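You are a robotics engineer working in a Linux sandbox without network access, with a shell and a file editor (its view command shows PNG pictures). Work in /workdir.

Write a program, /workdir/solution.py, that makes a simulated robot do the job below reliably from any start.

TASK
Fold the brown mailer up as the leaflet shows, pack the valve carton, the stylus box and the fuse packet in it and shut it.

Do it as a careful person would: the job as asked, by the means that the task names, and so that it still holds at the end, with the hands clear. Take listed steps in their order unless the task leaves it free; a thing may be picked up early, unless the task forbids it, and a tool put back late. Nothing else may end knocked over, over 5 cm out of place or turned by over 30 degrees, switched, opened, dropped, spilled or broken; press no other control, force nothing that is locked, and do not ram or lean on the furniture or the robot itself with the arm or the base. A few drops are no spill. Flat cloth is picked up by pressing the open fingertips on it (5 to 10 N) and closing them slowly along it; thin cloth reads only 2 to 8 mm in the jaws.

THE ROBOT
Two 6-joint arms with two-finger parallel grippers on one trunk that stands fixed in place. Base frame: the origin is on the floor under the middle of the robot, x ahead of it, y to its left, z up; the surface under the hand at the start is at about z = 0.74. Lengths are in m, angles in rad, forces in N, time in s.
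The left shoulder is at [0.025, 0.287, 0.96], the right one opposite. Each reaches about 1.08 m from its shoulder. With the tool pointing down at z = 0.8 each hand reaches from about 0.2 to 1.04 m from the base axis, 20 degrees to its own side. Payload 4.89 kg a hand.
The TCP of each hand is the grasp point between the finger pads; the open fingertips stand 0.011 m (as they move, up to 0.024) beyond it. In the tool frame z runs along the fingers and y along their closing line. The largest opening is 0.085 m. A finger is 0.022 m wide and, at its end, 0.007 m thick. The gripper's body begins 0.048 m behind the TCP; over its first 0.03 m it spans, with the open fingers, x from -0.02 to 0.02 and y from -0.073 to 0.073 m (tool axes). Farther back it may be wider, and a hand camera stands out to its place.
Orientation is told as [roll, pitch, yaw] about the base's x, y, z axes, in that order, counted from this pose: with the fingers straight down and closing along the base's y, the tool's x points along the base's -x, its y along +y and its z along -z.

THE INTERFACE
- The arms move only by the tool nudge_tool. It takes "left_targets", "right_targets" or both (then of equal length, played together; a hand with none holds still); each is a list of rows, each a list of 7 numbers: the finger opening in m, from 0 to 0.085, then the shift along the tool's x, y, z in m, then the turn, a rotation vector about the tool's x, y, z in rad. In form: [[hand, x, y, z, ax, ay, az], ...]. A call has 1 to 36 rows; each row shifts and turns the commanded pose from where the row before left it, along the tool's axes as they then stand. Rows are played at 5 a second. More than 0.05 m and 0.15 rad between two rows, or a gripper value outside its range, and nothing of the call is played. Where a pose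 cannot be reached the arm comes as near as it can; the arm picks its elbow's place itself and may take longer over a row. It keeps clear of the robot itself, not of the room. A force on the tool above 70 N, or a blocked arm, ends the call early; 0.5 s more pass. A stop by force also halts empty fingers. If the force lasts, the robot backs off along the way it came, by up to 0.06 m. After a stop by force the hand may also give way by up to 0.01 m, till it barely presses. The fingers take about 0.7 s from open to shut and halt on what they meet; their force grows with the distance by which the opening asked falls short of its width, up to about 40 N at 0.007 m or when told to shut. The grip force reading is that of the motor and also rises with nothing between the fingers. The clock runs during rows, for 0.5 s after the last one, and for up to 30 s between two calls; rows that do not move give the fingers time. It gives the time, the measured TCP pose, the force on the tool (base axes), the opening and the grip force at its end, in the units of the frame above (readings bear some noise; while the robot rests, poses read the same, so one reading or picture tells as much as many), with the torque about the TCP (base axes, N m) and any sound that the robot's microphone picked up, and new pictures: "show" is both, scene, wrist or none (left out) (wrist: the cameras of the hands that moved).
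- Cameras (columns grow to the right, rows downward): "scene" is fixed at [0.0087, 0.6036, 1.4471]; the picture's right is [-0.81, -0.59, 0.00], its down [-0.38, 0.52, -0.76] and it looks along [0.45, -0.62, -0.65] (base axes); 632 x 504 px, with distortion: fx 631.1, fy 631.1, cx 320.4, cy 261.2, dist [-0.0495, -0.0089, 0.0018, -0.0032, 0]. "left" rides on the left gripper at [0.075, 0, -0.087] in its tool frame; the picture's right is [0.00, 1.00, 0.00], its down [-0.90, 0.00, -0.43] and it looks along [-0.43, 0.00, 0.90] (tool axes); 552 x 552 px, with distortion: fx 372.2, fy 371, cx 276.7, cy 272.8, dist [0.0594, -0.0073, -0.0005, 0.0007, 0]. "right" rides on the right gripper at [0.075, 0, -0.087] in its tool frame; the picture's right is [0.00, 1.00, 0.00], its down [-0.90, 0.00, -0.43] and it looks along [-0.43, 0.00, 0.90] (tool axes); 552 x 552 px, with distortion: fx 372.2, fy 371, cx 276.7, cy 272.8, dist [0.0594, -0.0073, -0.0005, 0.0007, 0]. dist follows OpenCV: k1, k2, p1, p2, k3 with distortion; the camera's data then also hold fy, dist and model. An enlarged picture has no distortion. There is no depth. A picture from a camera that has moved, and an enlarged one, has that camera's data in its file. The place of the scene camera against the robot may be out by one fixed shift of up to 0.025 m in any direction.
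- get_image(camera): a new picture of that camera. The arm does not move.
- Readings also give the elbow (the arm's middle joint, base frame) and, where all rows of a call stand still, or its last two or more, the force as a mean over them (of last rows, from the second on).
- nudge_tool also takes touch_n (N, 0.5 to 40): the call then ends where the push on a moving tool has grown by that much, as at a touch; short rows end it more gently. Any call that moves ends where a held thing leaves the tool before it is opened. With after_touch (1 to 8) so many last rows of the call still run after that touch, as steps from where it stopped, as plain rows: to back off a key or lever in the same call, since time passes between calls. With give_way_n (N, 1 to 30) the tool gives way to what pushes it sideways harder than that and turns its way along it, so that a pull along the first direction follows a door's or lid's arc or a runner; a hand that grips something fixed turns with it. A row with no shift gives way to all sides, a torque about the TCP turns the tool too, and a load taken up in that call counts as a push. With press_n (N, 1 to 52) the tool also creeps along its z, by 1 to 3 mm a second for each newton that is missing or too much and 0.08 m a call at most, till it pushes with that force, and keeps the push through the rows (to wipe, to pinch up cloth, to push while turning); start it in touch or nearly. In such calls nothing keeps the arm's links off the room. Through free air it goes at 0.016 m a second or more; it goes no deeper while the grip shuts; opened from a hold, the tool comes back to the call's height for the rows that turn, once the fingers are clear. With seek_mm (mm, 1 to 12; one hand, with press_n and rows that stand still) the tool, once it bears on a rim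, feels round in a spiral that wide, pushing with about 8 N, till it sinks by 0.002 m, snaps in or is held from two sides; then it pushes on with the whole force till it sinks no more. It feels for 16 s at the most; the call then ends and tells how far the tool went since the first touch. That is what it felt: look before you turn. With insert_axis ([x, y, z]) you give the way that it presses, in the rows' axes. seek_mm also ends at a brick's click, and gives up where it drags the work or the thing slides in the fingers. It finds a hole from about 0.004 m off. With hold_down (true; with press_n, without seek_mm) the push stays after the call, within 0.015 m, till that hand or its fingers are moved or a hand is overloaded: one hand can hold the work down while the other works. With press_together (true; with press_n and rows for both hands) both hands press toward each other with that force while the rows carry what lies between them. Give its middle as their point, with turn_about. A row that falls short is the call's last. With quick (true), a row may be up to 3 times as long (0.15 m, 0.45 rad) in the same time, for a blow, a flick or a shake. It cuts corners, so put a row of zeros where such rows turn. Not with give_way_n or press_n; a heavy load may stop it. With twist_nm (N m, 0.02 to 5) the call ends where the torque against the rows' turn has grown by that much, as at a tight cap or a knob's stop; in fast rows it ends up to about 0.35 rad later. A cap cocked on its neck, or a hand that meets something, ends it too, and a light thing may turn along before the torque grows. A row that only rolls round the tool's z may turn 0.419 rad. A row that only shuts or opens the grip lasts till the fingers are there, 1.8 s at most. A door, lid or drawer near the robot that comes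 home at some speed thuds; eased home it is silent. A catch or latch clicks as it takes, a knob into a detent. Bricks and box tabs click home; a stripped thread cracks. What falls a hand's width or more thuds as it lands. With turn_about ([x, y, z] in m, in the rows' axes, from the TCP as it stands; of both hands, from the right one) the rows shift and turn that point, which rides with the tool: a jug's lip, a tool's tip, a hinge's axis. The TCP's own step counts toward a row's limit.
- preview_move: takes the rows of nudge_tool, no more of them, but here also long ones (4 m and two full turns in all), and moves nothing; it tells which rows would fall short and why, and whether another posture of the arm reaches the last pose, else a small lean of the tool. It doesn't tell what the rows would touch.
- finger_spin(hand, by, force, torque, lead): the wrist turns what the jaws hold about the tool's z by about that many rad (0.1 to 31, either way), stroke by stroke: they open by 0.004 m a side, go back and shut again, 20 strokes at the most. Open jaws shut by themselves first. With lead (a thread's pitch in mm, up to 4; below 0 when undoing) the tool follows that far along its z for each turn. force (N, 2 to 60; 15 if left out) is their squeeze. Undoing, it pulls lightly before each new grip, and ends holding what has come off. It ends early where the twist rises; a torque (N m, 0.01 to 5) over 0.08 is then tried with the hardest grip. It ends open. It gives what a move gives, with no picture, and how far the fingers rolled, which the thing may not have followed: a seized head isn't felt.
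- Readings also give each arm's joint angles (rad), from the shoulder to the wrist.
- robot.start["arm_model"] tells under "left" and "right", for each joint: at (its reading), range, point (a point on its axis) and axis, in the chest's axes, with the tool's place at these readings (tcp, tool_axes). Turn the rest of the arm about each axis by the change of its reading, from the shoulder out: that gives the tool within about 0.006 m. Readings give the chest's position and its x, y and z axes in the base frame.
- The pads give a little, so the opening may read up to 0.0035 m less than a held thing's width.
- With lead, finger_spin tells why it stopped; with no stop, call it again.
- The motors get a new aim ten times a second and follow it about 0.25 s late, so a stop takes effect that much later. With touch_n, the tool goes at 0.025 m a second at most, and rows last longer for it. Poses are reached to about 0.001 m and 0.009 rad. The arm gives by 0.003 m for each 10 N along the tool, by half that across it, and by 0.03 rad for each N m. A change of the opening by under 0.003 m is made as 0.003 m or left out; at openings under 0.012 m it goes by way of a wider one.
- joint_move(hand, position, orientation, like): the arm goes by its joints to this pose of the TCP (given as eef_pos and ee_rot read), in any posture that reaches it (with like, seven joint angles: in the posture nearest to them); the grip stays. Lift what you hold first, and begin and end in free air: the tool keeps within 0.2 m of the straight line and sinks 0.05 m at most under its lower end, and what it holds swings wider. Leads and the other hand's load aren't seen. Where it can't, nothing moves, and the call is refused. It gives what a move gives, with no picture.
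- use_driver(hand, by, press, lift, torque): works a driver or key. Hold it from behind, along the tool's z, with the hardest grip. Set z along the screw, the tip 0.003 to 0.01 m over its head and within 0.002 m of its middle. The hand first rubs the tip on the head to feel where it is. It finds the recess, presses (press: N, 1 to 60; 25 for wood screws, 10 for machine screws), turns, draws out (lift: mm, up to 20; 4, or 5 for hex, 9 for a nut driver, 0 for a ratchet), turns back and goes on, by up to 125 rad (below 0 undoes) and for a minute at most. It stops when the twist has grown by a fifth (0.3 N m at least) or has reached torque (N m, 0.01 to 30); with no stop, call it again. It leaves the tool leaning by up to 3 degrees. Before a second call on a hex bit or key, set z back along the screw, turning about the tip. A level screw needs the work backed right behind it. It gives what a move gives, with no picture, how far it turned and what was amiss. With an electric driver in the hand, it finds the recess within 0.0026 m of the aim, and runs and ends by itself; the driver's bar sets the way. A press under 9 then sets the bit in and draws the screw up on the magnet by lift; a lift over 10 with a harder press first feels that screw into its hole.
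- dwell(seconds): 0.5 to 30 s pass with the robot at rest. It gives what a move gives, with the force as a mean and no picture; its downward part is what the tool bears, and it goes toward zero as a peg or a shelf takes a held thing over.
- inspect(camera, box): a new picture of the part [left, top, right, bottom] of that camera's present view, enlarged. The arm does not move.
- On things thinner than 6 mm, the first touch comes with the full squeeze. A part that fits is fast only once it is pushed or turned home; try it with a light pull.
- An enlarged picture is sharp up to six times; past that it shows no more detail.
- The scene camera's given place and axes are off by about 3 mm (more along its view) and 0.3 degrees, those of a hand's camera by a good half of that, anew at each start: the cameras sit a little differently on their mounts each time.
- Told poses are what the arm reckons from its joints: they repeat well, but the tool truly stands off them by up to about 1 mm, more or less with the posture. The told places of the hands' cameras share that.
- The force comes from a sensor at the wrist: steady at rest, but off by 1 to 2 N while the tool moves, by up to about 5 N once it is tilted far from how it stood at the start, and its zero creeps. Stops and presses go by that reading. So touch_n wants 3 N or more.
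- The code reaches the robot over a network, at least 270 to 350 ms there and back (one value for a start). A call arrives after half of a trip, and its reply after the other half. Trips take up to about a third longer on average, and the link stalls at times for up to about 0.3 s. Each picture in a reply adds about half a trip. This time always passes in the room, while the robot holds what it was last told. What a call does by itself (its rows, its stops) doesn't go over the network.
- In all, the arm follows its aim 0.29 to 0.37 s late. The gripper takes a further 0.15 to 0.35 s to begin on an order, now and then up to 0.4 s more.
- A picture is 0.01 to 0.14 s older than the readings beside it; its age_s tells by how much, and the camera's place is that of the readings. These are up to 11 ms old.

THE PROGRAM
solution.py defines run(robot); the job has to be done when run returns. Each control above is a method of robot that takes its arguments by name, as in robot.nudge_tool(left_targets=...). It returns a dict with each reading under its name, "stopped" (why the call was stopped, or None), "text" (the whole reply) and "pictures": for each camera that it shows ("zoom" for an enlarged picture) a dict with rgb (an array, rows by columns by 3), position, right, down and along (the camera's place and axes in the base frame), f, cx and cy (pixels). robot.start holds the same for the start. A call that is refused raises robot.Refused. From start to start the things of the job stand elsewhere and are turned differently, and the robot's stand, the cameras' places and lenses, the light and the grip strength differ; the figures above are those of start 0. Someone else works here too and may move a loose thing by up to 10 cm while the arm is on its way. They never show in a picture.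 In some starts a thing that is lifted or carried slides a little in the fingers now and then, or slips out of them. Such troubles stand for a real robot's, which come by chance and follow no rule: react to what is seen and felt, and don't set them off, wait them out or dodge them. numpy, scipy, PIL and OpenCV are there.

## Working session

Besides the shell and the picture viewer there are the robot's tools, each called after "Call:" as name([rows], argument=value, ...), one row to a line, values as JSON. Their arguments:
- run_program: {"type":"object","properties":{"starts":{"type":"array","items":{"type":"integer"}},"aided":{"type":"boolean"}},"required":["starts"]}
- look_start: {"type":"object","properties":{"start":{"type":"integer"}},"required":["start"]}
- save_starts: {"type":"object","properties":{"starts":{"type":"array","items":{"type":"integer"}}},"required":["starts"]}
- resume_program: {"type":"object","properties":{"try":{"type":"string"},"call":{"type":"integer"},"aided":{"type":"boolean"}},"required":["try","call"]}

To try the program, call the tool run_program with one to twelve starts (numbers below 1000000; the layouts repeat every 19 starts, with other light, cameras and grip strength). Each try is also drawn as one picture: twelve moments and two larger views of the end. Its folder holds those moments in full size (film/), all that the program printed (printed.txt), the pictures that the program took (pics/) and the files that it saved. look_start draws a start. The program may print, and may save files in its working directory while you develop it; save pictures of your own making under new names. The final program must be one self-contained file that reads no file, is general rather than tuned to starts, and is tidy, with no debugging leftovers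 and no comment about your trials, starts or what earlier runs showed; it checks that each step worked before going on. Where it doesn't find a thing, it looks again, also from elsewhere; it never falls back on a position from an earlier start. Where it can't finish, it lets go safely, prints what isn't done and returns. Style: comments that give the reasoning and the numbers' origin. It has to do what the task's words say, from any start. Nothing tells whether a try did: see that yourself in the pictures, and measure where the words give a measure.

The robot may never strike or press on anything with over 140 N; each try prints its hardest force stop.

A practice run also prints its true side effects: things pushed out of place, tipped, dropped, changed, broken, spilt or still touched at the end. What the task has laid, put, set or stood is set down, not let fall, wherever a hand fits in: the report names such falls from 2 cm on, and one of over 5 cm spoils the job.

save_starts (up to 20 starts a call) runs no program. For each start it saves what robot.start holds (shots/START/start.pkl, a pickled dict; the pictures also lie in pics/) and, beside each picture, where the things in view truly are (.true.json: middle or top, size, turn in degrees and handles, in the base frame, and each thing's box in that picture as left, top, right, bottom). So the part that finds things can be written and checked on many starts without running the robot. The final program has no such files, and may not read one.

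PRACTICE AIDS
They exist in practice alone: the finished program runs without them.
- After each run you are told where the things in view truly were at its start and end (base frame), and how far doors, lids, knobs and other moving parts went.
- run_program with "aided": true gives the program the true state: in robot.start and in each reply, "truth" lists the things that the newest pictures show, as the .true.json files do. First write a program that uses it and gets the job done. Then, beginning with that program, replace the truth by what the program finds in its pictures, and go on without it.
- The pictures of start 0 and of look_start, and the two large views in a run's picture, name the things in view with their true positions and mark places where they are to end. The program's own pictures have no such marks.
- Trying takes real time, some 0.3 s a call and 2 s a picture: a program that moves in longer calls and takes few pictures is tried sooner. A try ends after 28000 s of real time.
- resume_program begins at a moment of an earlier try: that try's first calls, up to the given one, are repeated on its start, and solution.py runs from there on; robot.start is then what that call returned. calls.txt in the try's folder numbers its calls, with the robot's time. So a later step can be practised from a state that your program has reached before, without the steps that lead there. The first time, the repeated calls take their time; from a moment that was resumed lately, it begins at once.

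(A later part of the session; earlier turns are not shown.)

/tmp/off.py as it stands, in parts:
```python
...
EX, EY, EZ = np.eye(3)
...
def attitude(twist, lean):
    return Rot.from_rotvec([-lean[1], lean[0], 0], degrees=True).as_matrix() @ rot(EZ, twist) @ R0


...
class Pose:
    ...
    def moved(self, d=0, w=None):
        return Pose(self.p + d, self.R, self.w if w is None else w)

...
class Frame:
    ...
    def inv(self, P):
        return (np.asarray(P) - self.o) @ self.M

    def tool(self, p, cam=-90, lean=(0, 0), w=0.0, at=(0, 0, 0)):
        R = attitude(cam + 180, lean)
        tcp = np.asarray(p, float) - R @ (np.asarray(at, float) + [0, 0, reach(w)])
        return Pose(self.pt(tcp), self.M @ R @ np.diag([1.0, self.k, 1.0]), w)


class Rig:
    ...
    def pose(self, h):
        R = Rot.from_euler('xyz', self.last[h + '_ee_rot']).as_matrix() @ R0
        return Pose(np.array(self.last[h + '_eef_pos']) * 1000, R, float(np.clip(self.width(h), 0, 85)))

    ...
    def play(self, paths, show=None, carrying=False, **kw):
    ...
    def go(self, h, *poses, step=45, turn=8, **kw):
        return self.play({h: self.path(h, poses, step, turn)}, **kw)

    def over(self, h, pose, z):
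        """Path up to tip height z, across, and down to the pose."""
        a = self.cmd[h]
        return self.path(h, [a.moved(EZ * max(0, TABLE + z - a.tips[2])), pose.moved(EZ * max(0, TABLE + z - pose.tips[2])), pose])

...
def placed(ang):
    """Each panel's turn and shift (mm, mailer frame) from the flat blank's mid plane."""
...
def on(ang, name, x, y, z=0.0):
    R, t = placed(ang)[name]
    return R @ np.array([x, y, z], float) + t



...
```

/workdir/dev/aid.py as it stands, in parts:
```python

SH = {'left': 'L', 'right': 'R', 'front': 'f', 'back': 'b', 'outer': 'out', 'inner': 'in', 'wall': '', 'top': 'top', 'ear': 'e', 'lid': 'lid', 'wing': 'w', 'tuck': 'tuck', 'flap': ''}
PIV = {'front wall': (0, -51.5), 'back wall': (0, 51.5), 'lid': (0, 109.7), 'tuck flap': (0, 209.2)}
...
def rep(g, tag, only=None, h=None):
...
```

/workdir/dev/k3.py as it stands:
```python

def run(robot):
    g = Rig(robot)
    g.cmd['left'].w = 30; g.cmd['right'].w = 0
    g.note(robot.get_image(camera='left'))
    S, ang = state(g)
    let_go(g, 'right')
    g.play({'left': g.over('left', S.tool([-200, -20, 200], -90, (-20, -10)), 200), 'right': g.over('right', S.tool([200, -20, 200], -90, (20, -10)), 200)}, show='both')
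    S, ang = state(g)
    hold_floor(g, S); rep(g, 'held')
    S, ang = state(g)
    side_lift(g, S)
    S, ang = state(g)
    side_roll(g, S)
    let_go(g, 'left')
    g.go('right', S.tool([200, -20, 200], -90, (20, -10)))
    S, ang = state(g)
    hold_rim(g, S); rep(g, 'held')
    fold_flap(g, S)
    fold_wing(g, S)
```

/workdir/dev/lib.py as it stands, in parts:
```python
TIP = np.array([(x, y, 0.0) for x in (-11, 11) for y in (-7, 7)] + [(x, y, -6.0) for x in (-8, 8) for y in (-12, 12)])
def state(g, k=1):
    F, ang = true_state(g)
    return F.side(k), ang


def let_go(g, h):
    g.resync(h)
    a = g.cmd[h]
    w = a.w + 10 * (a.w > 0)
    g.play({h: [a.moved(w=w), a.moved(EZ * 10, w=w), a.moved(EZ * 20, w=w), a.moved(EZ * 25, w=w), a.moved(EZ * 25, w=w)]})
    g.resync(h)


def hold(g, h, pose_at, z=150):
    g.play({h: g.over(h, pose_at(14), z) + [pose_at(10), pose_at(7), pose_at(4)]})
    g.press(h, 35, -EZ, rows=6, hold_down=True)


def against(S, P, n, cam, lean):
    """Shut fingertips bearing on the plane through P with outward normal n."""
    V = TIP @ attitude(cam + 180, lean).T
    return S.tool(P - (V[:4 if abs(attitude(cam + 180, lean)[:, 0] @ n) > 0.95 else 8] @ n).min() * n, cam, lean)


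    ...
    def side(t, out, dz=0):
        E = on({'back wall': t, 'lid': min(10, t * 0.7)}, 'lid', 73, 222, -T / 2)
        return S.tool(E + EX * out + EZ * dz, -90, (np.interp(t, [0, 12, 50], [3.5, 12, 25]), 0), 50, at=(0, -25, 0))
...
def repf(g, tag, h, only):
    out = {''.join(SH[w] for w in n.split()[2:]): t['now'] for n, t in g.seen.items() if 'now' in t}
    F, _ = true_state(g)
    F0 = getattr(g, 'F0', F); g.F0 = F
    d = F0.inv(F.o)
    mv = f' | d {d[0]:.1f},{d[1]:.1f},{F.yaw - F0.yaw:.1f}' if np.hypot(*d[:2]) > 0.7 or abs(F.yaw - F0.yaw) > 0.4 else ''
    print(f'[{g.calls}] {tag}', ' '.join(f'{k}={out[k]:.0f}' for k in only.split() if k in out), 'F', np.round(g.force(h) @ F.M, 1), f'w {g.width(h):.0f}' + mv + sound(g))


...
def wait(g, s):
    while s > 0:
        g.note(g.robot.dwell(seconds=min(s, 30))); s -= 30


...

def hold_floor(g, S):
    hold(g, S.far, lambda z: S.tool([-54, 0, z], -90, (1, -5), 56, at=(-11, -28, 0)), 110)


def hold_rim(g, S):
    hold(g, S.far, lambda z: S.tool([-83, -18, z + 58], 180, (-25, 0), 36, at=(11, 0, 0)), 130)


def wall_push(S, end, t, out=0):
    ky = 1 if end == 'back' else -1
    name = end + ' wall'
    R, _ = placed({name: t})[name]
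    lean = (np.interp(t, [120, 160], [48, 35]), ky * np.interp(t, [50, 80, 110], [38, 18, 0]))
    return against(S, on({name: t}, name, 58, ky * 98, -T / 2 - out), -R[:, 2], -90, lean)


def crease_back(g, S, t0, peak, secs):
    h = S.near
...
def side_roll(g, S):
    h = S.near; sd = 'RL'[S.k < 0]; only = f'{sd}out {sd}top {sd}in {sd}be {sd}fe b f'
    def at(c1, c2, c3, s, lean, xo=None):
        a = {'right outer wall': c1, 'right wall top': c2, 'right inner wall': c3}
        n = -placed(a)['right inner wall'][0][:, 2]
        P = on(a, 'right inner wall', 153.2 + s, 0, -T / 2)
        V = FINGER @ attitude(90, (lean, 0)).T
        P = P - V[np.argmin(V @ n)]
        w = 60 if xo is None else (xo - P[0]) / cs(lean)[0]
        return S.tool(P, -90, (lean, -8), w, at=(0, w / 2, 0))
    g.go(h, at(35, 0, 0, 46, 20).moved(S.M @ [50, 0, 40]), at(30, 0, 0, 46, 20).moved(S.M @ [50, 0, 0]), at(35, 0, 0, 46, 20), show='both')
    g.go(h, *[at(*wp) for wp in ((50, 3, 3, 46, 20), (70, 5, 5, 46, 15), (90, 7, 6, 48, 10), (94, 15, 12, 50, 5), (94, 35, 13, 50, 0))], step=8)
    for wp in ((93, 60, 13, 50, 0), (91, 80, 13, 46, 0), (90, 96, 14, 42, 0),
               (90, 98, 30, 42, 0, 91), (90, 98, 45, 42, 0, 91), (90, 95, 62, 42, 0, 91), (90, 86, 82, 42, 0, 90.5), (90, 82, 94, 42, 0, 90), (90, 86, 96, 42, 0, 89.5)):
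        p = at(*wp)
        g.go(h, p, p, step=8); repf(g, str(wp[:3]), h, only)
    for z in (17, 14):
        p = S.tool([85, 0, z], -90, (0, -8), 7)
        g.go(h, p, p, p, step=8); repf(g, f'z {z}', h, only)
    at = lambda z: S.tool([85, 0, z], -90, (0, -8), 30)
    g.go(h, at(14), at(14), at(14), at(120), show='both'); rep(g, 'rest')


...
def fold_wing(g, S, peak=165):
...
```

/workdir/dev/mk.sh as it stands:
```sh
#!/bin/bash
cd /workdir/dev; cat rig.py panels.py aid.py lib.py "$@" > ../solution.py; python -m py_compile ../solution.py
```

```bash
cd /workdir/dev; python - <<'EOF'
s=open('lib.py').read()
a=s.index('def hold_floor'); b=s.index('def wall_push')
s=s[:a]+'''def hold_floor(g, S):
    hold(g, S.far, lambda z: against(S, np.array([-20, 1, z]), EZ, -132, (-10, -6)), 110)


def hold_rim(g, S):
    hold(g, S.far, lambda z: S.tool([-89.5, -18, z + 58], 180, (-15, 0), 36, at=(-3.5, 0, 0)), 130)


def seat(g, S):
    h = S.near
    at = lambda z: S.tool([85, -5, z], -90)
    g.play({h: g.over(h, at(70), 90) + [at(70)] * 2})
    g.go(h, at(54), step=2, touch_n=22); repf(g, f'seat {S.inv(g.pose(h).tips)[2]:.1f}', h, 'Rtop Ltop')
    g.go(h, at(70), at(110))


'''+s[b:]
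s=s.replace("(94, 15, 12, 50, 5), (94, 35, 13, 50, 0))], step=8)","(92, 15, 12, 50, 10), (92, 35, 13, 50, 10))], step=8)")
s=s.replace("""((93, 60, 13, 50, 0), (91, 80, 13, 46, 0), (90, 96, 14, 42, 0),
               (90, 98, 30, 42, 0, 91), (90, 98, 45, 42, 0, 91), (90, 95, 62, 42, 0, 91),""","""((92, 60, 13, 50, 10), (91, 80, 13, 46, 10), (90, 96, 14, 42, 10),
               (90, 98, 30, 42, 8, 91), (90, 98, 45, 42, 5, 91), (90, 95, 62, 42, 3, 91),""")
s+='''

def close_lid(g, S):
    h = S.near
    def at(L, phi, s, out=0):
        a = {'back wall': 88, 'lid': L, 'tuck flap': phi}
        n = -placed(a)['tuck flap'][0][:, 2]
        lean = (12, -np.interp(L + phi, [70, 170], [0, 32]))
        V = TIP[:4] @ attitude(90, lean).T
        return S.tool(on(a, 'tuck flap', 15, 209.2 + s, -T / 2 - out) - V[np.argmin(V @ n)], -90, lean)
    g.play({h: g.over(h, at(0, 50, 44, 12), 230)})
    for ks in (((0, 53, 44), (5, 65, 44), (10, 76, 44), (15, 82, 36), (30, 88, 35)), ((45, 92, 33),), ((50, 104, 32),), ((55, 110, 32),), ((62, 108, 32),), ((68, 104, 30),)):
        g.go(h, *[at(*k) for k in ks], at(*ks[-1]), step=8); repf(g, str(ks[-1]), h, 'b f lid tuck Rw Lw')
    g.go(h, at(68, 104, 30, 25), at(68, 104, 30, 25).moved(EZ * 70), step=8, show='both'); rep(g, 'in')
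    def top(L, out=0):
        return S.tool(on({'back wall': 88, 'lid': L}, 'lid', 0, 109.7 + 85, -T / 2 - out), -90, (12, 0), at=(11, 0, 0))
    g.go(h, top(58, 15))
    for L in (70, 78, 86, 92, 95):
        g.go(h, top(L), top(L), step=5); repf(g, f'lid {L}', h, 'b f lid tuck Rw Lw')
    g.go(h, top(85), top(85).moved(EZ * 100), step=8, show='both'); rep(g, 'shut')
'''
s=s.replace("def at(c1, c2, c3, s, lean, xo=None):","def at(c1, c2, c3, s, lean, xo=None):")
open('lib.py','w').write(s)
s=open('aid.py').read().replace("'lid': 'lid', 'wing': 'w'","'lid': 'lid', 'wing': 'w'")
s=s.replace("''.join(SH[w] for w in n.split()[2:])","''.join(SH[w] for w in n.split()[2:]).replace('lidw', 'w')")
open('aid.py','w').write(s)
s=open('lib.py').read().replace("''.join(SH[w] for w in n.split()[2:])","''.join(SH[w] for w in n.split()[2:]).replace('lidw', 'w')")
open('lib.py','w').write(s)
s=open('k3.py').read()
s=s.replace("    let_go(g, 'left')\n","    seat(g, S)\n    let_go(g, 'left')\n").replace("    hold_rim(g, S); rep","    seat(g, S.side(-1))\n    hold_rim(g, S); rep")
s+='''    let_go(g, 'left')
    g.go('left', S.tool([-200, -20, 200], -90, (-20, -10)))
    S, ang = state(g, -1)
    hold_rim(g, S); rep(g, 'held')
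    fold_wing(g, S)
    S, ang = state(g, -1)
    close_lid(g, S)
    let_go(g, 'right')
    wait(g, 20); rep(g, 'end')
'''
open('k3.py','w').write(s)
EOF
./mk.sh k3.py
```

```text
(no output)
```

Call:
resume_program(try="039_start2", call=95, aided=true)

```text
start 2: the program ran to its end; ended at 637 s after 74 calls; force stops 0; side effects: none; picture: runs/041_start2/film.png
truly, at the start (base frame, m): brown mailer middle [0.479, -0.013, 0.741], turned -82.0 degrees; valve carton middle [0.555, 0.313, 0.752], turned 87.0 degrees; brown mailer inside top [0.483, -0.012, 0.743], turned -82.0 degrees; stylus box middle [0.491, -0.282, 0.749], turned 95.0 degrees; fuse packet middle [0.405, -0.304, 0.748], turned -67.0 degrees; brown mailer right inner wall middle [0.506, -0.192, 0.741], turned to -0.0 degrees (shut 90.0, open 0.0); brown mailer right wall top middle [0.502, -0.161, 0.741], turned to -0.0 degrees (shut 90.0, open 0.0); brown mailer right back ear middle [0.573, -0.107, 0.741], turned to 0.0 degrees (shut 90.0, open 0.0); brown mailer right lid wing middle [0.652, -0.086, 0.741], turned to 0.0 degrees (shut 90.0, open 0.0); brown mailer right outer wall middle [0.497, -0.129, 0.741], turned to -0.0 degrees (shut 90.0, open 0.0); brown mailer left inner wall middle [0.453, 0.167, 0.741], turned to -0.0 degrees (shut 90.0, open 0.0); brown mailer left wall top middle [0.457, 0.136, 0.741], turned to -0.0 degrees (shut 90.0, open 0.0); brown mailer left back ear middle [0.542, 0.105, 0.741], turned to 0.0 degrees (shut 90.0, open 0.0); brown mailer left outer wall middle [0.462, 0.104, 0.741], turned to -0.0 degrees (shut 90.0, open 0.0); brown mailer left lid wing middle [0.623, 0.108, 0.741], turned to 0.0 degrees (shut 90.0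, open 0.0); brown mailer left front ear middle [0.385, 0.082, 0.741], turned to -0.0 degrees (shut 90.0, open 0.0)
truly, at the end (base frame, m): brown mailer middle [0.504, -0.005, 0.741], turned -91.0 degrees; valve carton middle [0.555, 0.313, 0.752], turned 87.0 degrees; brown mailer right wall top middle [0.503, -0.09, 0.799], turned to 94.0 degrees (shut 90.0, open 0.0); brown mailer right lid wing middle [0.504, -0.081, 0.776], turned to 92.2 degrees (shut 90.0, open 0.0); brown mailer right front ear middle [0.473, -0.09, 0.769], turned to 90.0 degrees (shut 90.0, open 0.0); brown mailer right outer wall middle [0.503, -0.094, 0.771], turned to 89.6 degrees (shut 90.0, open 0.0); brown mailer right inner wall middle [0.503, -0.086, 0.771], turned to 85.2 degrees (shut 90.0, open 0.0); brown mailer lid middle [0.504, -0.005, 0.797], turned to 91.5 degrees (shut 90.0, open 0.0); brown mailer tuck flap middle [0.455, -0.005, 0.77], turned to 88.0 degrees (shut 90.0, open 0.0); brown mailer front wall middle [0.452, -0.004, 0.77], turned to 89.3 degrees (shut 90.0, open 0.0); brown mailer back wall middle [0.555, -0.006, 0.771], turned to 90.9 degrees (shut 90.0, open 0.0); brown mailer left wall top middle [0.505, 0.08, 0.799], turned to 91.1 degrees (shut 90.0, open 0.0); brown mailer left lid wing middle [0.506, 0.071, 0.776], turned to 91.9 degrees (shut 90.0, open 0.0); brown mailer left inner wall middle [0.505, 0.076, 0.771], turned to 88.2 degrees (shut 90.0, open 0.0); brown mailer left front ear middle [0.475, 0.08, 0.769], turned to 89.4 degrees (shut 90.0, open 0.0); brown mailer left outer wall middle [0.505, 0.083, 0.771], turned to 89.5 degrees (shut 90.0, open 0.0)
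truly, parts that move: brown mailer right inner wall turns from 90 (shut) to 0 (open) degrees: -0 at the start, -0 to 110.9 on the way, 85.2 at the end; brown mailer right wall top turns from 90 (shut) to 0 (open) degrees: -0 at the start, -0 to 98.2 on the way, 94 at the end; brown mailer right back ear turns from 90 (shut) to 0 (open) degrees: 0 at the start, 0 to 96.8 on the way, 90.8 at the end; brown mailer right lid wing turns from 90 (shut) to 0 (open) degrees: 0 at the start, -1.2 to 172 on the way, 92.2 at the end; brown mailer right outer wall turns from 90 (shut) to 0 (open) degrees: -0 at the start, -0 to 90.6 on the way, 89.6 at the end; brown mailer left inner wall turns from 90 (shut) to 0 (open) degrees: -0 at the start, -0 to 99 on the way, 88.2 at the end; brown mailer left wall top turns from 90 (shut) to 0 (open) degrees: -0 at the start, -0 to 91.4 on the way, 91.1 at the end; brown mailer left back ear turns from 90 (shut) to 0 (open) degrees: 0 at the start, 0 to 90 on the way, 89.4 at the end
.9 -3.  12.2] w 9
[25] z 14 Rout=90 Rtop=70 Rin=110 Rbe=90 Rfe=90 b=89 f=89 F [ 1.  -2.2 16.3] w 9
[26] rest: Lfe=89 Lin=99 Lout=90 Ltop=80 Rin=103 Rout=90 Rtop=76 b=89 f=89
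[28] seat 60.0 Rtop=94 F [-0.9 -3.4 19.4] w 0 SOUND heard: click
SHORT left 15 30 []
[33] seat 59.8 Rtop=94 Ltop=90 F [-0.4 -3.2 14.9] w 0 | d -0.3,-0.7,0.2
[36] held: Lfe=90 Lin=89 Lout=90 Ltop=90 Rtop=94 b=89 f=89 | d -0.8,0.1,0.1
[39] pinch b=89 lid=-3 tuck=1 F [-3.8  2.9 -0.9] w 3 | d 0.2,1.1,0.1
[40] flap 48 b=89 lid=0 tuck=46 F [-0.7  1.5  5.1] w 3
[41] flap 105.0 lid=1 tuck=104 F [ 1.2  2.  11.2] w 3
[42] back b=89 lid=-1 tuck=59 F [-2.   3.9  0.9] w 3
[43] rest: Lbe=90 Lfe=90 Lin=89 Lout=90 Ltop=90 Rtop=94 b=89 f=89
[45] wing 30 Rw=32 Lw=-4 F [-2.7  3.1 -0.7] w 0 | d 0.2,-0.4,-0.7
[46] wing 100 Rw=95 Lw=-2 F [-1.5  1.4 -0.5] w 0 | d -0.7,0.1,-0.1
[47] wing 165 lid=-10 tuck=53 Rw=172 Lw=-2 F [-2.1 -1.1  0.7] w 0 | d 0.0,1.0,0.7
[48] rest: Lbe=90 Lfe=90 Lin=88 Lout=90 Ltop=91 Rout=90 Rtop=94 Rw=92 f=90 | d 0.8,0.1,0.1
SHORT left 14 49 []
[52] held: Rbe=90 Rfe=90 Rin=85 Rout=90 Rtop=94 Rw=92 b=89 f=90 tuck=53 | d 0.7,-0.3,-0.0
[54] wing 30 Rw=92 Lw=25 F [-1.5 -0.5  0.7] w 0
[55] wing 100 Rw=92 Lw=96 F [-3.1 -2.3  1. ] w 0
[56] wing 165 lid=-9 tuck=51 Rw=92 Lw=172 F [-1.3 -4.6  1.5] w 0
[57] rest: Lout=90 Ltop=91 Lw=92 Rbe=91 Rfe=91 Rin=85 Rout=90 Rtop=94 Rw=92 f=90 | d -0.4,0.7,-0.5
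[59] (30, 88, 35) f=90 lid=33 tuck=75 Rw=92 Lw=92 F [ 0.  -1.5  3.2] w 0
[60] (45, 92, 33) f=90 lid=47 tuck=84 Rw=92 Lw=92 F [ 0.2 -3.3  4.1] w 0
[61] (50, 104, 32) f=90 lid=54 tuck=98 Rw=92 Lw=92 F [-0.6 -5.5  5. ] w 0
[62] (55, 110, 32) f=90 lid=60 tuck=105 Rw=92 Lw=92 F [-0.5 -6.4  4.4] w 0
[63] (62, 108, 32) f=90 lid=67 tuck=102 Rw=92 Lw=92 F [ 1.8 -5.3  3.7] w 0
[64] (68, 104, 30) f=90 lid=69 tuck=102 Rw=92 Lw=92 F [ 1.3 -3.8  2.9] w 0
[65] in: Lfe=89 Ltop=91 Lw=92 Rfe=90 Rin=85 Rout=90 Rtop=94 Rw=92 b=89 f=89 lid=68 tuck=102
[67] lid 70 b=90 f=89 lid=67 tuck=103 Rw=92 Lw=92 F [-1.3  0.1  2.4] w 0
[68] lid 78 b=90 f=89 lid=75 tuck=100 Rw=92 Lw=92 F [-0.4 -0.2  1.7] w 0
[69] lid 86 b=91 f=89 lid=83 tuck=96 Rw=92 Lw=92 F [-0.3 -0.3  1.4] w 0
[70] lid 92 b=91 f=89 lid=89 tuck=90 Rw=92 Lw=92 F [ 0.5 -0.2  1.9] w 0
[71] lid 95 b=91 f=89 lid=92 tuck=88 Rw=92 Lw=92 F [ 0.9 -3.2  4.6] w 0
[72] shut: Lfe=89 Lin=88 Ltop=91 Lw=92 Rfe=90 Rin=85 Rout=90 Rtop=94 Rw=92 b=91 f=89 lid=92 tuck=88
SHORT right 13 73 []
[74] end: Lfe=89 Lin=88 Ltop=91 Lw=92 Rfe=90 Rin=85 Rout=90 Rtop=94 Rw=92 b=91 f=89 lid=92 tuck=88
```

```bash
cd /workdir; head -22 runs/041_start2/printed.txt; cp solution.py dev/mech_ok_041.py
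cat dev/lay.py; python dev/lay.py
```

```text
SHORT right 15 2 []
[5] held: Lbe=89 Lfe=89 Lin=99 Lout=90 Ltop=80 Rbe=97 Rfe=97 b=88 f=88
[8] pre -0.2 Rout=0 Rtop=0 Rin=0 F [10.6  0.4  2.1] w 0
[9] up Rtop=16 Rin=15 F [ 5.7 -0.9  1.4] w 0
[10] down Rtop=3 Rin=2 F [-0.7 -0.1  0.9] w 0
[11] top Rout=78 Rtop=8 Rin=7 F [-1.6  1.3 -1.6] w 0
[12] rest: Lfe=89 Lin=99 Lout=90 Ltop=80 Rbe=97 Rfe=97 Rin=2 Rout=37 Rtop=3 b=89 f=89
[15] (92, 60, 13) Rout=91 Rtop=65 Rin=13 Rbe=97 Rfe=97 b=89 f=89 F [ 0.  -0.2  1.3] w 60
[16] (91, 80, 13) Rout=91 Rtop=84 Rin=12 Rbe=97 Rfe=97 b=89 f=89 F [-1.1 -0.3  1.7] w 60
[17] (90, 96, 14) Rout=88 Rtop=95 Rin=18 Rbe=96 Rfe=97 b=89 f=89 F [-3.   0.3  2. ] w 60
[18] (90, 98, 30) Rout=88 Rtop=94 Rin=36 Rbe=93 Rfe=93 b=89 f=89 F [-1.4 -0.7  1.7] w 44
[19] (90, 98, 45) Rout=89 Rtop=98 Rin=44 Rbe=90 Rfe=90 b=89 f=89 F [-1.4 -0.   2.4] w 36
[20] (90, 95, 62) Rout=89 Rtop=98 Rin=58 Rbe=90 Rfe=90 b=89 f=89 F [-2.8  0.6  0.9] w 27
[21] (90, 86, 82) Rout=89 Rtop=96 Rin=65 Rbe=89 Rfe=89 b=89 f=89 F [-6.1 -0.   1.5] w 24
[22] (90, 82, 94) Rout=89 Rtop=78 Rin=91 Rbe=89 Rfe=89 b=89 f=89 F [-4.  -0.2  4.3] w 17
[23] (90, 86, 96) Rout=90 Rtop=69 Rin=111 Rbe=90 Rfe=90 b=89 f=89 F [-0.5 -0.1  9. ] w 9
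[24] z 17 Rout=90 Rtop=69 Rin=111 Rbe=90 Rfe=90 b=89 f=89 F [ 2.9 -3.  12.2] w 9
[25] z 14 Rout=90 Rtop=70 Rin=110 Rbe=90 Rfe=90 b=89 f=89 F [ 1.  -2.2 16.3] w 9
[26] rest: Lfe=89 Lin=99 Lout=90 Ltop=80 Rin=103 Rout=90 Rtop=76 b=89 f=89
[28] seat 60.0 Rtop=94 F [-0.9 -3.4 19.4] w 0 SOUND heard: click
SHORT left 15 30 []
[33] seat 59.8 Rtop=94 Ltop=90 F [-0.4 -3.2 14.9] w 0 | d -0.3,-0.7,0.2
import json,glob,pickle
for n in range(19):
    T={}
    for f in glob.glob(f'shots/{n}/pics/*.true.json'):
        d=json.load(open(f))
        d=d if isinstance(d,list) else d.get('things',d)
        for t in d: T[t['name']]=t
    s=f'{n:2d} '
    for k in ('brown mailer','mailer leaflet','valve carton','stylus box','fuse packet'):
        t=T.get(k); s+= f"{k[:4]} {t['centre'][0]:.2f},{t['centre'][1]:.2f},{t.get('yaw',0):.0f} | " if t else f'{k[:4]} - | '
    print(s)
s=pickle.load(open('shots/0/start.pkl','rb'))
print([j['range'] for j in s['arm_model']['left']['joints']] if 'joints' in s['arm_model']['left'] else s['arm_model']['left'])
 0 brow 0.41,-0.08,-67 | mail 0.84,-0.14,-75 | valv 0.56,0.31,30 | styl 0.65,-0.36,80 | fuse 0.34,-0.34,-169 | 
 1 brow 0.53,-0.03,54 | mail 0.86,-0.01,-101 | valv 0.52,0.28,-11 | styl 0.54,-0.28,-18 | fuse 0.67,-0.17,22 | 
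 2 brow 0.48,-0.01,-82 | mail - | valv 0.56,0.31,87 | styl 0.49,-0.28,95 | fuse 0.41,-0.30,-67 | 
 3 brow 0.47,0.00,-76 | mail - | valv 0.55,0.25,-52 | styl 0.69,-0.33,125 | fuse 0.51,-0.31,-66 | 
 4 brow 0.37,-0.03,-90 | mail 0.73,-0.15,-93 | valv 0.31,0.24,-150 | styl 0.47,-0.22,-80 | fuse 0.47,-0.34,-43 | 
 5 brow 0.35,-0.01,-84 | mail 0.76,-0.02,-80 | valv 0.42,0.22,57 | styl - | fuse 0.45,-0.29,-85 | 
 6 brow 0.42,-0.05,-60 | mail 0.79,0.07,-82 | valv 0.46,0.25,29 | styl 0.65,-0.26,-68 | fuse 0.57,-0.28,-100 | 
 7 brow 0.36,0.05,-122 | mail 0.79,-0.02,-79 | valv 0.32,0.29,-158 | styl 0.50,-0.29,136 | fuse 0.59,-0.21,90 | 
 8 brow 0.41,-0.04,-118 | mail - | valv 0.43,0.24,107 | styl 0.49,-0.28,174 | fuse 0.35,-0.29,-100 | 
 9 brow 0.60,0.04,-126 | mail - | valv 0.76,0.25,-176 | styl 0.84,-0.24,-2 | fuse 0.65,-0.27,-12 | 
10 brow 0.49,0.02,-127 | mail 0.93,0.05,-80 | valv 0.56,0.32,-151 | styl 0.72,-0.35,15 | fuse 0.80,-0.22,-170 | 
11 brow 0.54,-0.10,-121 | mail - | valv 0.74,0.12,-53 | styl 0.76,-0.33,107 | fuse 0.55,-0.31,-74 | 
12 brow 0.41,-0.02,-92 | mail - | valv 0.62,0.20,164 | styl 0.53,-0.22,-169 | fuse 0.42,-0.30,42 | 
13 brow 0.47,-0.03,-106 | mail - | valv 0.60,0.30,-168 | styl 0.70,-0.20,142 | fuse 0.51,-0.31,38 | 
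14 brow 0.42,-0.08,-115 | mail - | valv 0.64,0.33,72 | styl 0.50,-0.33,-114 | fuse 0.58,-0.35,-54 | 
15 brow 0.32,0.04,-105 | mail 0.77,-0.07,-93 | valv 0.48,0.34,-127 | styl 0.56,-0.20,36 | fuse 0.36,-0.19,159 | 
16 brow 0.49,-0.05,-97 | mail - | valv 0.58,0.29,174 | styl 0.79,-0.18,-177 | fuse 0.62,-0.35,12 | 
17 brow 0.47,-0.12,-96 | mail - | valv 0.57,0.13,-40 | styl 0.58,-0.34,-31 | fuse 0.44,-0.41,-152 | 
18 brow 0.43,0.07,-114 | mail 0.88,0.05,-85 | valv 0.67,0.25,-73 | styl 0.60,-0.31,-167 | fuse 0.70,-0.12,-77 | 
{'at': [0.25639, 0.34575, 0.0, 1.49976, 1.84429, 1.56975, 0.25744], 'range': [[-2.96706, 2.96706], [-1.65806, 1.95477], [0.0, 0.0], [0.03491, 2.86234], [-1.15192, 4.76475], [-2.96706, 2.96706], [-3.05433, 3.05433]], 'point': [[0.06, 0.42, 0.0], [0.025, 0.2865, 0.0], [0.025, 0.2865, 0.0], [0.1976, 0.3767, 0.3998], [0.5625, 0.281, 0.2935], [0.5303, 0.1582, 0.2935], [0.6269, 0.1327, 0.1933]], 'axis': [[0.0, 0.0, -1.0], [0.2536, 0.9673, 0.0], [0.0, 0.0, 0.0], [0.2536, 0.9673, 0.0], [-0.2536, -0.9673, 0.0], [0.9673, -0.2536, -0.0013], [0.0016, 0.0007, 1.0]], 'slides': [False, False, False, False, False, False, False], 'tcp': [0.6267, 0.1326, 0.0513], 'tool_axes': [[-1.0, -0.001, 0.0016], [-0.001, 1.0, -0.0007], [-0.0016, -0.0007, -1.0]]}
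```

View /workdir/runs/041_start2/film.png

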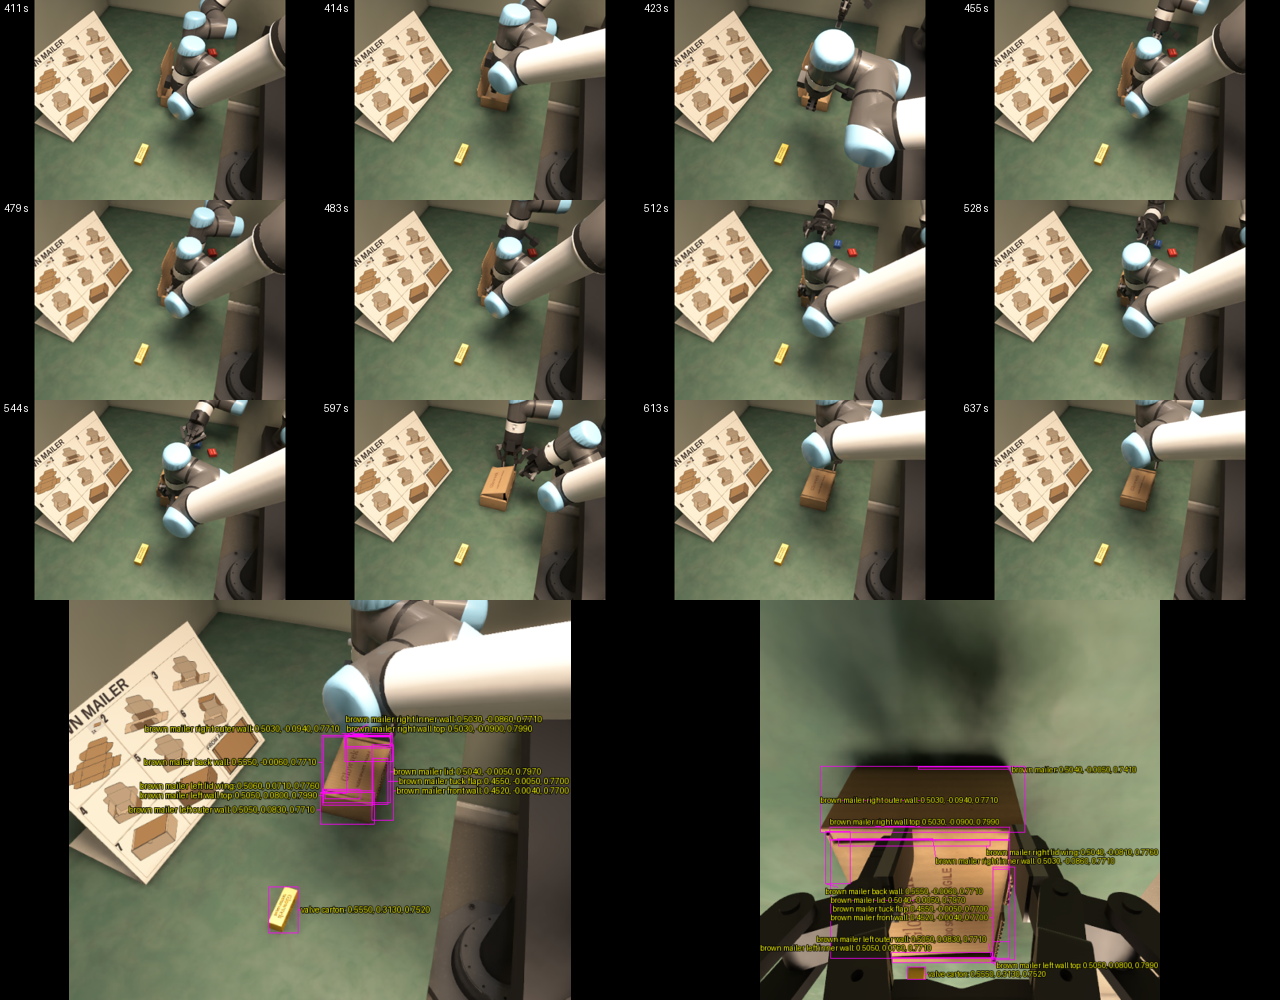

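```bash
cd /workdir; ls; ls dev; wc -l dev/*.py; cat dev/rig.py
```

```text
__pycache__
dev
geo.py
pics
runs
shots
solution.py
start0
aid.py
base.py
box.py
cam.py
coll.py
collmm.py
e1.py
e2.py
e3.py
e4.py
e5.py
f1.py
f2.py
f3.py
g1.py
g2.py
g3.py
g4.py
h1.py
h2.py
h3.py
i1.py
i2.py
i3.py
i4.py
j1.py
j2.py
j3.py
j4.py
j5.py
k1.py
k2.py
k3.py
lay.py
lib.py
lib_old.py
mech_ok_041.py
mk.sh
model.py
o1.py
off.sh
p1.py
panels.py
rig.py
t1.py
tile.py
    39 dev/aid.py
    91 dev/base.py
    36 dev/box.py
    27 dev/cam.py
    55 dev/coll.py
    55 dev/collmm.py
    22 dev/e1.py
    38 dev/e2.py
    61 dev/e3.py
    60 dev/e4.py
    61 dev/e5.py
    55 dev/f1.py
    54 dev/f2.py
    53 dev/f3.py
    38 dev/g1.py
    23 dev/g2.py
    24 dev/g3.py
    24 dev/g4.py
    69 dev/h1.py
    80 dev/h2.py
    27 dev/h3.py
    11 dev/i1.py
    15 dev/i2.py
     9 dev/i3.py
     8 dev/i4.py
    22 dev/j1.py
    30 dev/j2.py
    41 dev/j3.py
    34 dev/j4.py
    20 dev/j5.py
    17 dev/k1.py
    18 dev/k2.py
    31 dev/k3.py
    13 dev/lay.py
   303 dev/lib.py
   236 dev/lib_old.py
   581 dev/mech_ok_041.py
    72 dev/model.py
    12 dev/o1.py
    15 dev/p1.py
    47 dev/panels.py
   161 dev/rig.py
    28 dev/t1.py
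     9 dev/tile.py
  2725 total
import re
import numpy as np
import cv2
from scipy.spatial.transform import Rotation as Rot

EX, EY, EZ = np.eye(3)
R0 = np.diag([-1.0, 1.0, -1.0])
HANDS = ('left', 'right')
TABLE = 740.0
T = 2.7


def rot(axis, deg):
    a = np.asarray(axis, float)
    return Rot.from_rotvec(a / np.linalg.norm(a) * np.radians(deg)).as_matrix()


def cs(deg):
    return np.cos(np.radians(deg)), np.sin(np.radians(deg))


def reach(w):
    y = 37 - (85 - w) / 2
    return 11 + np.sqrt(57.5 ** 2 - y * y) - 44


def attitude(twist, lean):
    return Rot.from_rotvec([-lean[1], lean[0], 0], degrees=True).as_matrix() @ rot(EZ, twist) @ R0


def twist_lean(R):
    up = -R[:, 2]
    lean = up[:2] * np.degrees(np.arctan2(np.hypot(*up[:2]), up[2])) / max(np.hypot(*up[:2]), 1e-9)
    spin = Rot.from_rotvec([lean[1], -lean[0], 0], degrees=True).as_matrix() @ R @ R0
    return np.degrees(np.arctan2(spin[1, 0], spin[0, 0])), lean


class Pose:
    def __init__(self, p, R, w):
        self.p, self.R, self.w = np.asarray(p, float), R, w

    def moved(self, d=0, w=None):
        return Pose(self.p + d, self.R, self.w if w is None else w)

    @property
    def tips(self):
        return self.p + self.R[:, 2] * reach(self.w)


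class Frame:
    def __init__(self, x, y, yaw, z=TABLE, k=1):
        self.o, self.yaw, self.k = np.array([x, y, z], float), yaw, k
        self.M = rot(EZ, yaw) @ np.diag([k, 1.0, 1.0])
        self.near, self.far = ('right', 'left')[::k]
        self.name = self.near

    def side(self, k):
        return Frame(*self.o[:2], self.yaw, self.o[2], k)

    def pt(self, p):
        return self.o + np.asarray(p, float) @ self.M.T

    def inv(self, P):
        return (np.asarray(P) - self.o) @ self.M

    def tool(self, p, cam=-90, lean=(0, 0), w=0.0, at=(0, 0, 0)):
        R = attitude(cam + 180, lean)
        tcp = np.asarray(p, float) - R @ (np.asarray(at, float) + [0, 0, reach(w)])
        return Pose(self.pt(tcp), self.M @ R @ np.diag([1.0, self.k, 1.0]), w)


class Rig:
    def __init__(self, robot):
        self.robot = robot
        self.truth, self.seen = {}, {}
        self.note(robot.start)
        self.cmd = {h: self.pose(h) for h in HANDS}

    def note(self, r):
        if 'left_eef_pos' in r:
            self.last = r
        for t in r.get('truth') or []:
            self.truth[t['name']] = t
        self.seen = {t['name']: t for t in r.get('truth') or []}
        self.calls = getattr(self, 'calls', -1) + 1
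        return r

    def width(self, h):
        return self.last[h + '_width'] * 1000

    def pose(self, h):
        R = Rot.from_euler('xyz', self.last[h + '_ee_rot']).as_matrix() @ R0
        return Pose(np.array(self.last[h + '_eef_pos']) * 1000, R, float(np.clip(self.width(h), 0, 85)))

    def force(self, h):
        return np.array(self.last.get(h + '_mean force', self.last[h + '_ft_force']))

    def resync(self, h):
        self.cmd[h] = self.pose(h).moved(w=self.cmd[h].w)

    def path(self, h, poses, step=45, turn=8):
        out, a = [], self.cmd[h]
        for b in poses:
            (ta, la), (tb, lb) = twist_lean(a.R), twist_lean(b.R)
            swing = np.hypot(tb - ta, np.linalg.norm(lb - la))
            n = int(max(1, np.ceil(np.linalg.norm(b.p - a.p) / step), np.ceil(swing / turn)))
            for u in np.arange(1, n + 1) / n:
                out.append(Pose(a.p + (b.p - a.p) * u, attitude(ta + (tb - ta) * u, la + (lb - la) * u), b.w))
            a = b
        return out

    def rows(self, a, path):
        rows = []
        for b in path:
            turn = Rot.from_matrix(a.R.T @ b.R).as_rotvec()
            rows.append([float(v) for v in (b.w / 1000, *(a.R.T @ (b.p - a.p) / 1000), *turn)])
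            a = b
        return rows

    def play(self, paths, show=None, carrying=False, **kw):
        n = max(len(p) for p in paths.values())
        paths = {h: p + [p[-1]] * (n - len(p)) for h, p in paths.items()}
        i = 0
        while i < n:
            args = {h + '_targets': self.rows(self.cmd[h], p[i:i + 36]) for h, p in paths.items()}
            if show and i + 36 >= n:
                args['show'] = show
            r = self.note(self.robot.nudge_tool(**args, **kw))
            for h, p in paths.items():
                self.cmd[h] = p[i:i + 36][-1]
                if r['stopped'] or 'press_n' in kw or h + ' hand out of reach' in r['text']:
                    if 'out of reach' in r['text']: print('REACH', self.calls, h, re.findall(r'\(row.*', r['text'])[:1])
                    self.resync(h)
            if not r['stopped']:
                i += 36
            elif 'left the tool' in r['stopped'] and not carrying:
                print('(resume)')
                done = i + int(re.search(r'row (\d+)', r['stopped'])[1]) - 1
                paths = {h: self.path(h, p[done:done + 1]) + p[done + 1:] for h, p in paths.items()}
                return self.play(paths, show, **kw)
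            else:
                if 'touch_n' not in kw:
                    print('STOP', r['stopped'])
                break
        for h in paths:
            e = np.linalg.norm(self.pose(h).p - self.cmd[h].p)
            if e > 9:
                print('SHORT', h, round(e), self.calls, [l for l in r['text'].split('\n') if 'row' in l][:2])
        return r

    def go(self, h, *poses, step=45, turn=8, **kw):
        return self.play({h: self.path(h, poses, step, turn)}, **kw)

    def over(self, h, pose, z):
        """Path up to tip height z, across, and down to the pose."""
        a = self.cmd[h]
        return self.path(h, [a.moved(EZ * max(0, TABLE + z - a.tips[2])), pose.moved(EZ * max(0, TABLE + z - pose.tips[2])), pose])

    def press(self, h, n, axis, path=None, rows=5, **kw):
        a = self.cmd[h]
        return self.play({h: path or [a] * rows}, press_n=n, insert_axis=[float(v) for v in a.R.T @ axis], **kw)
```

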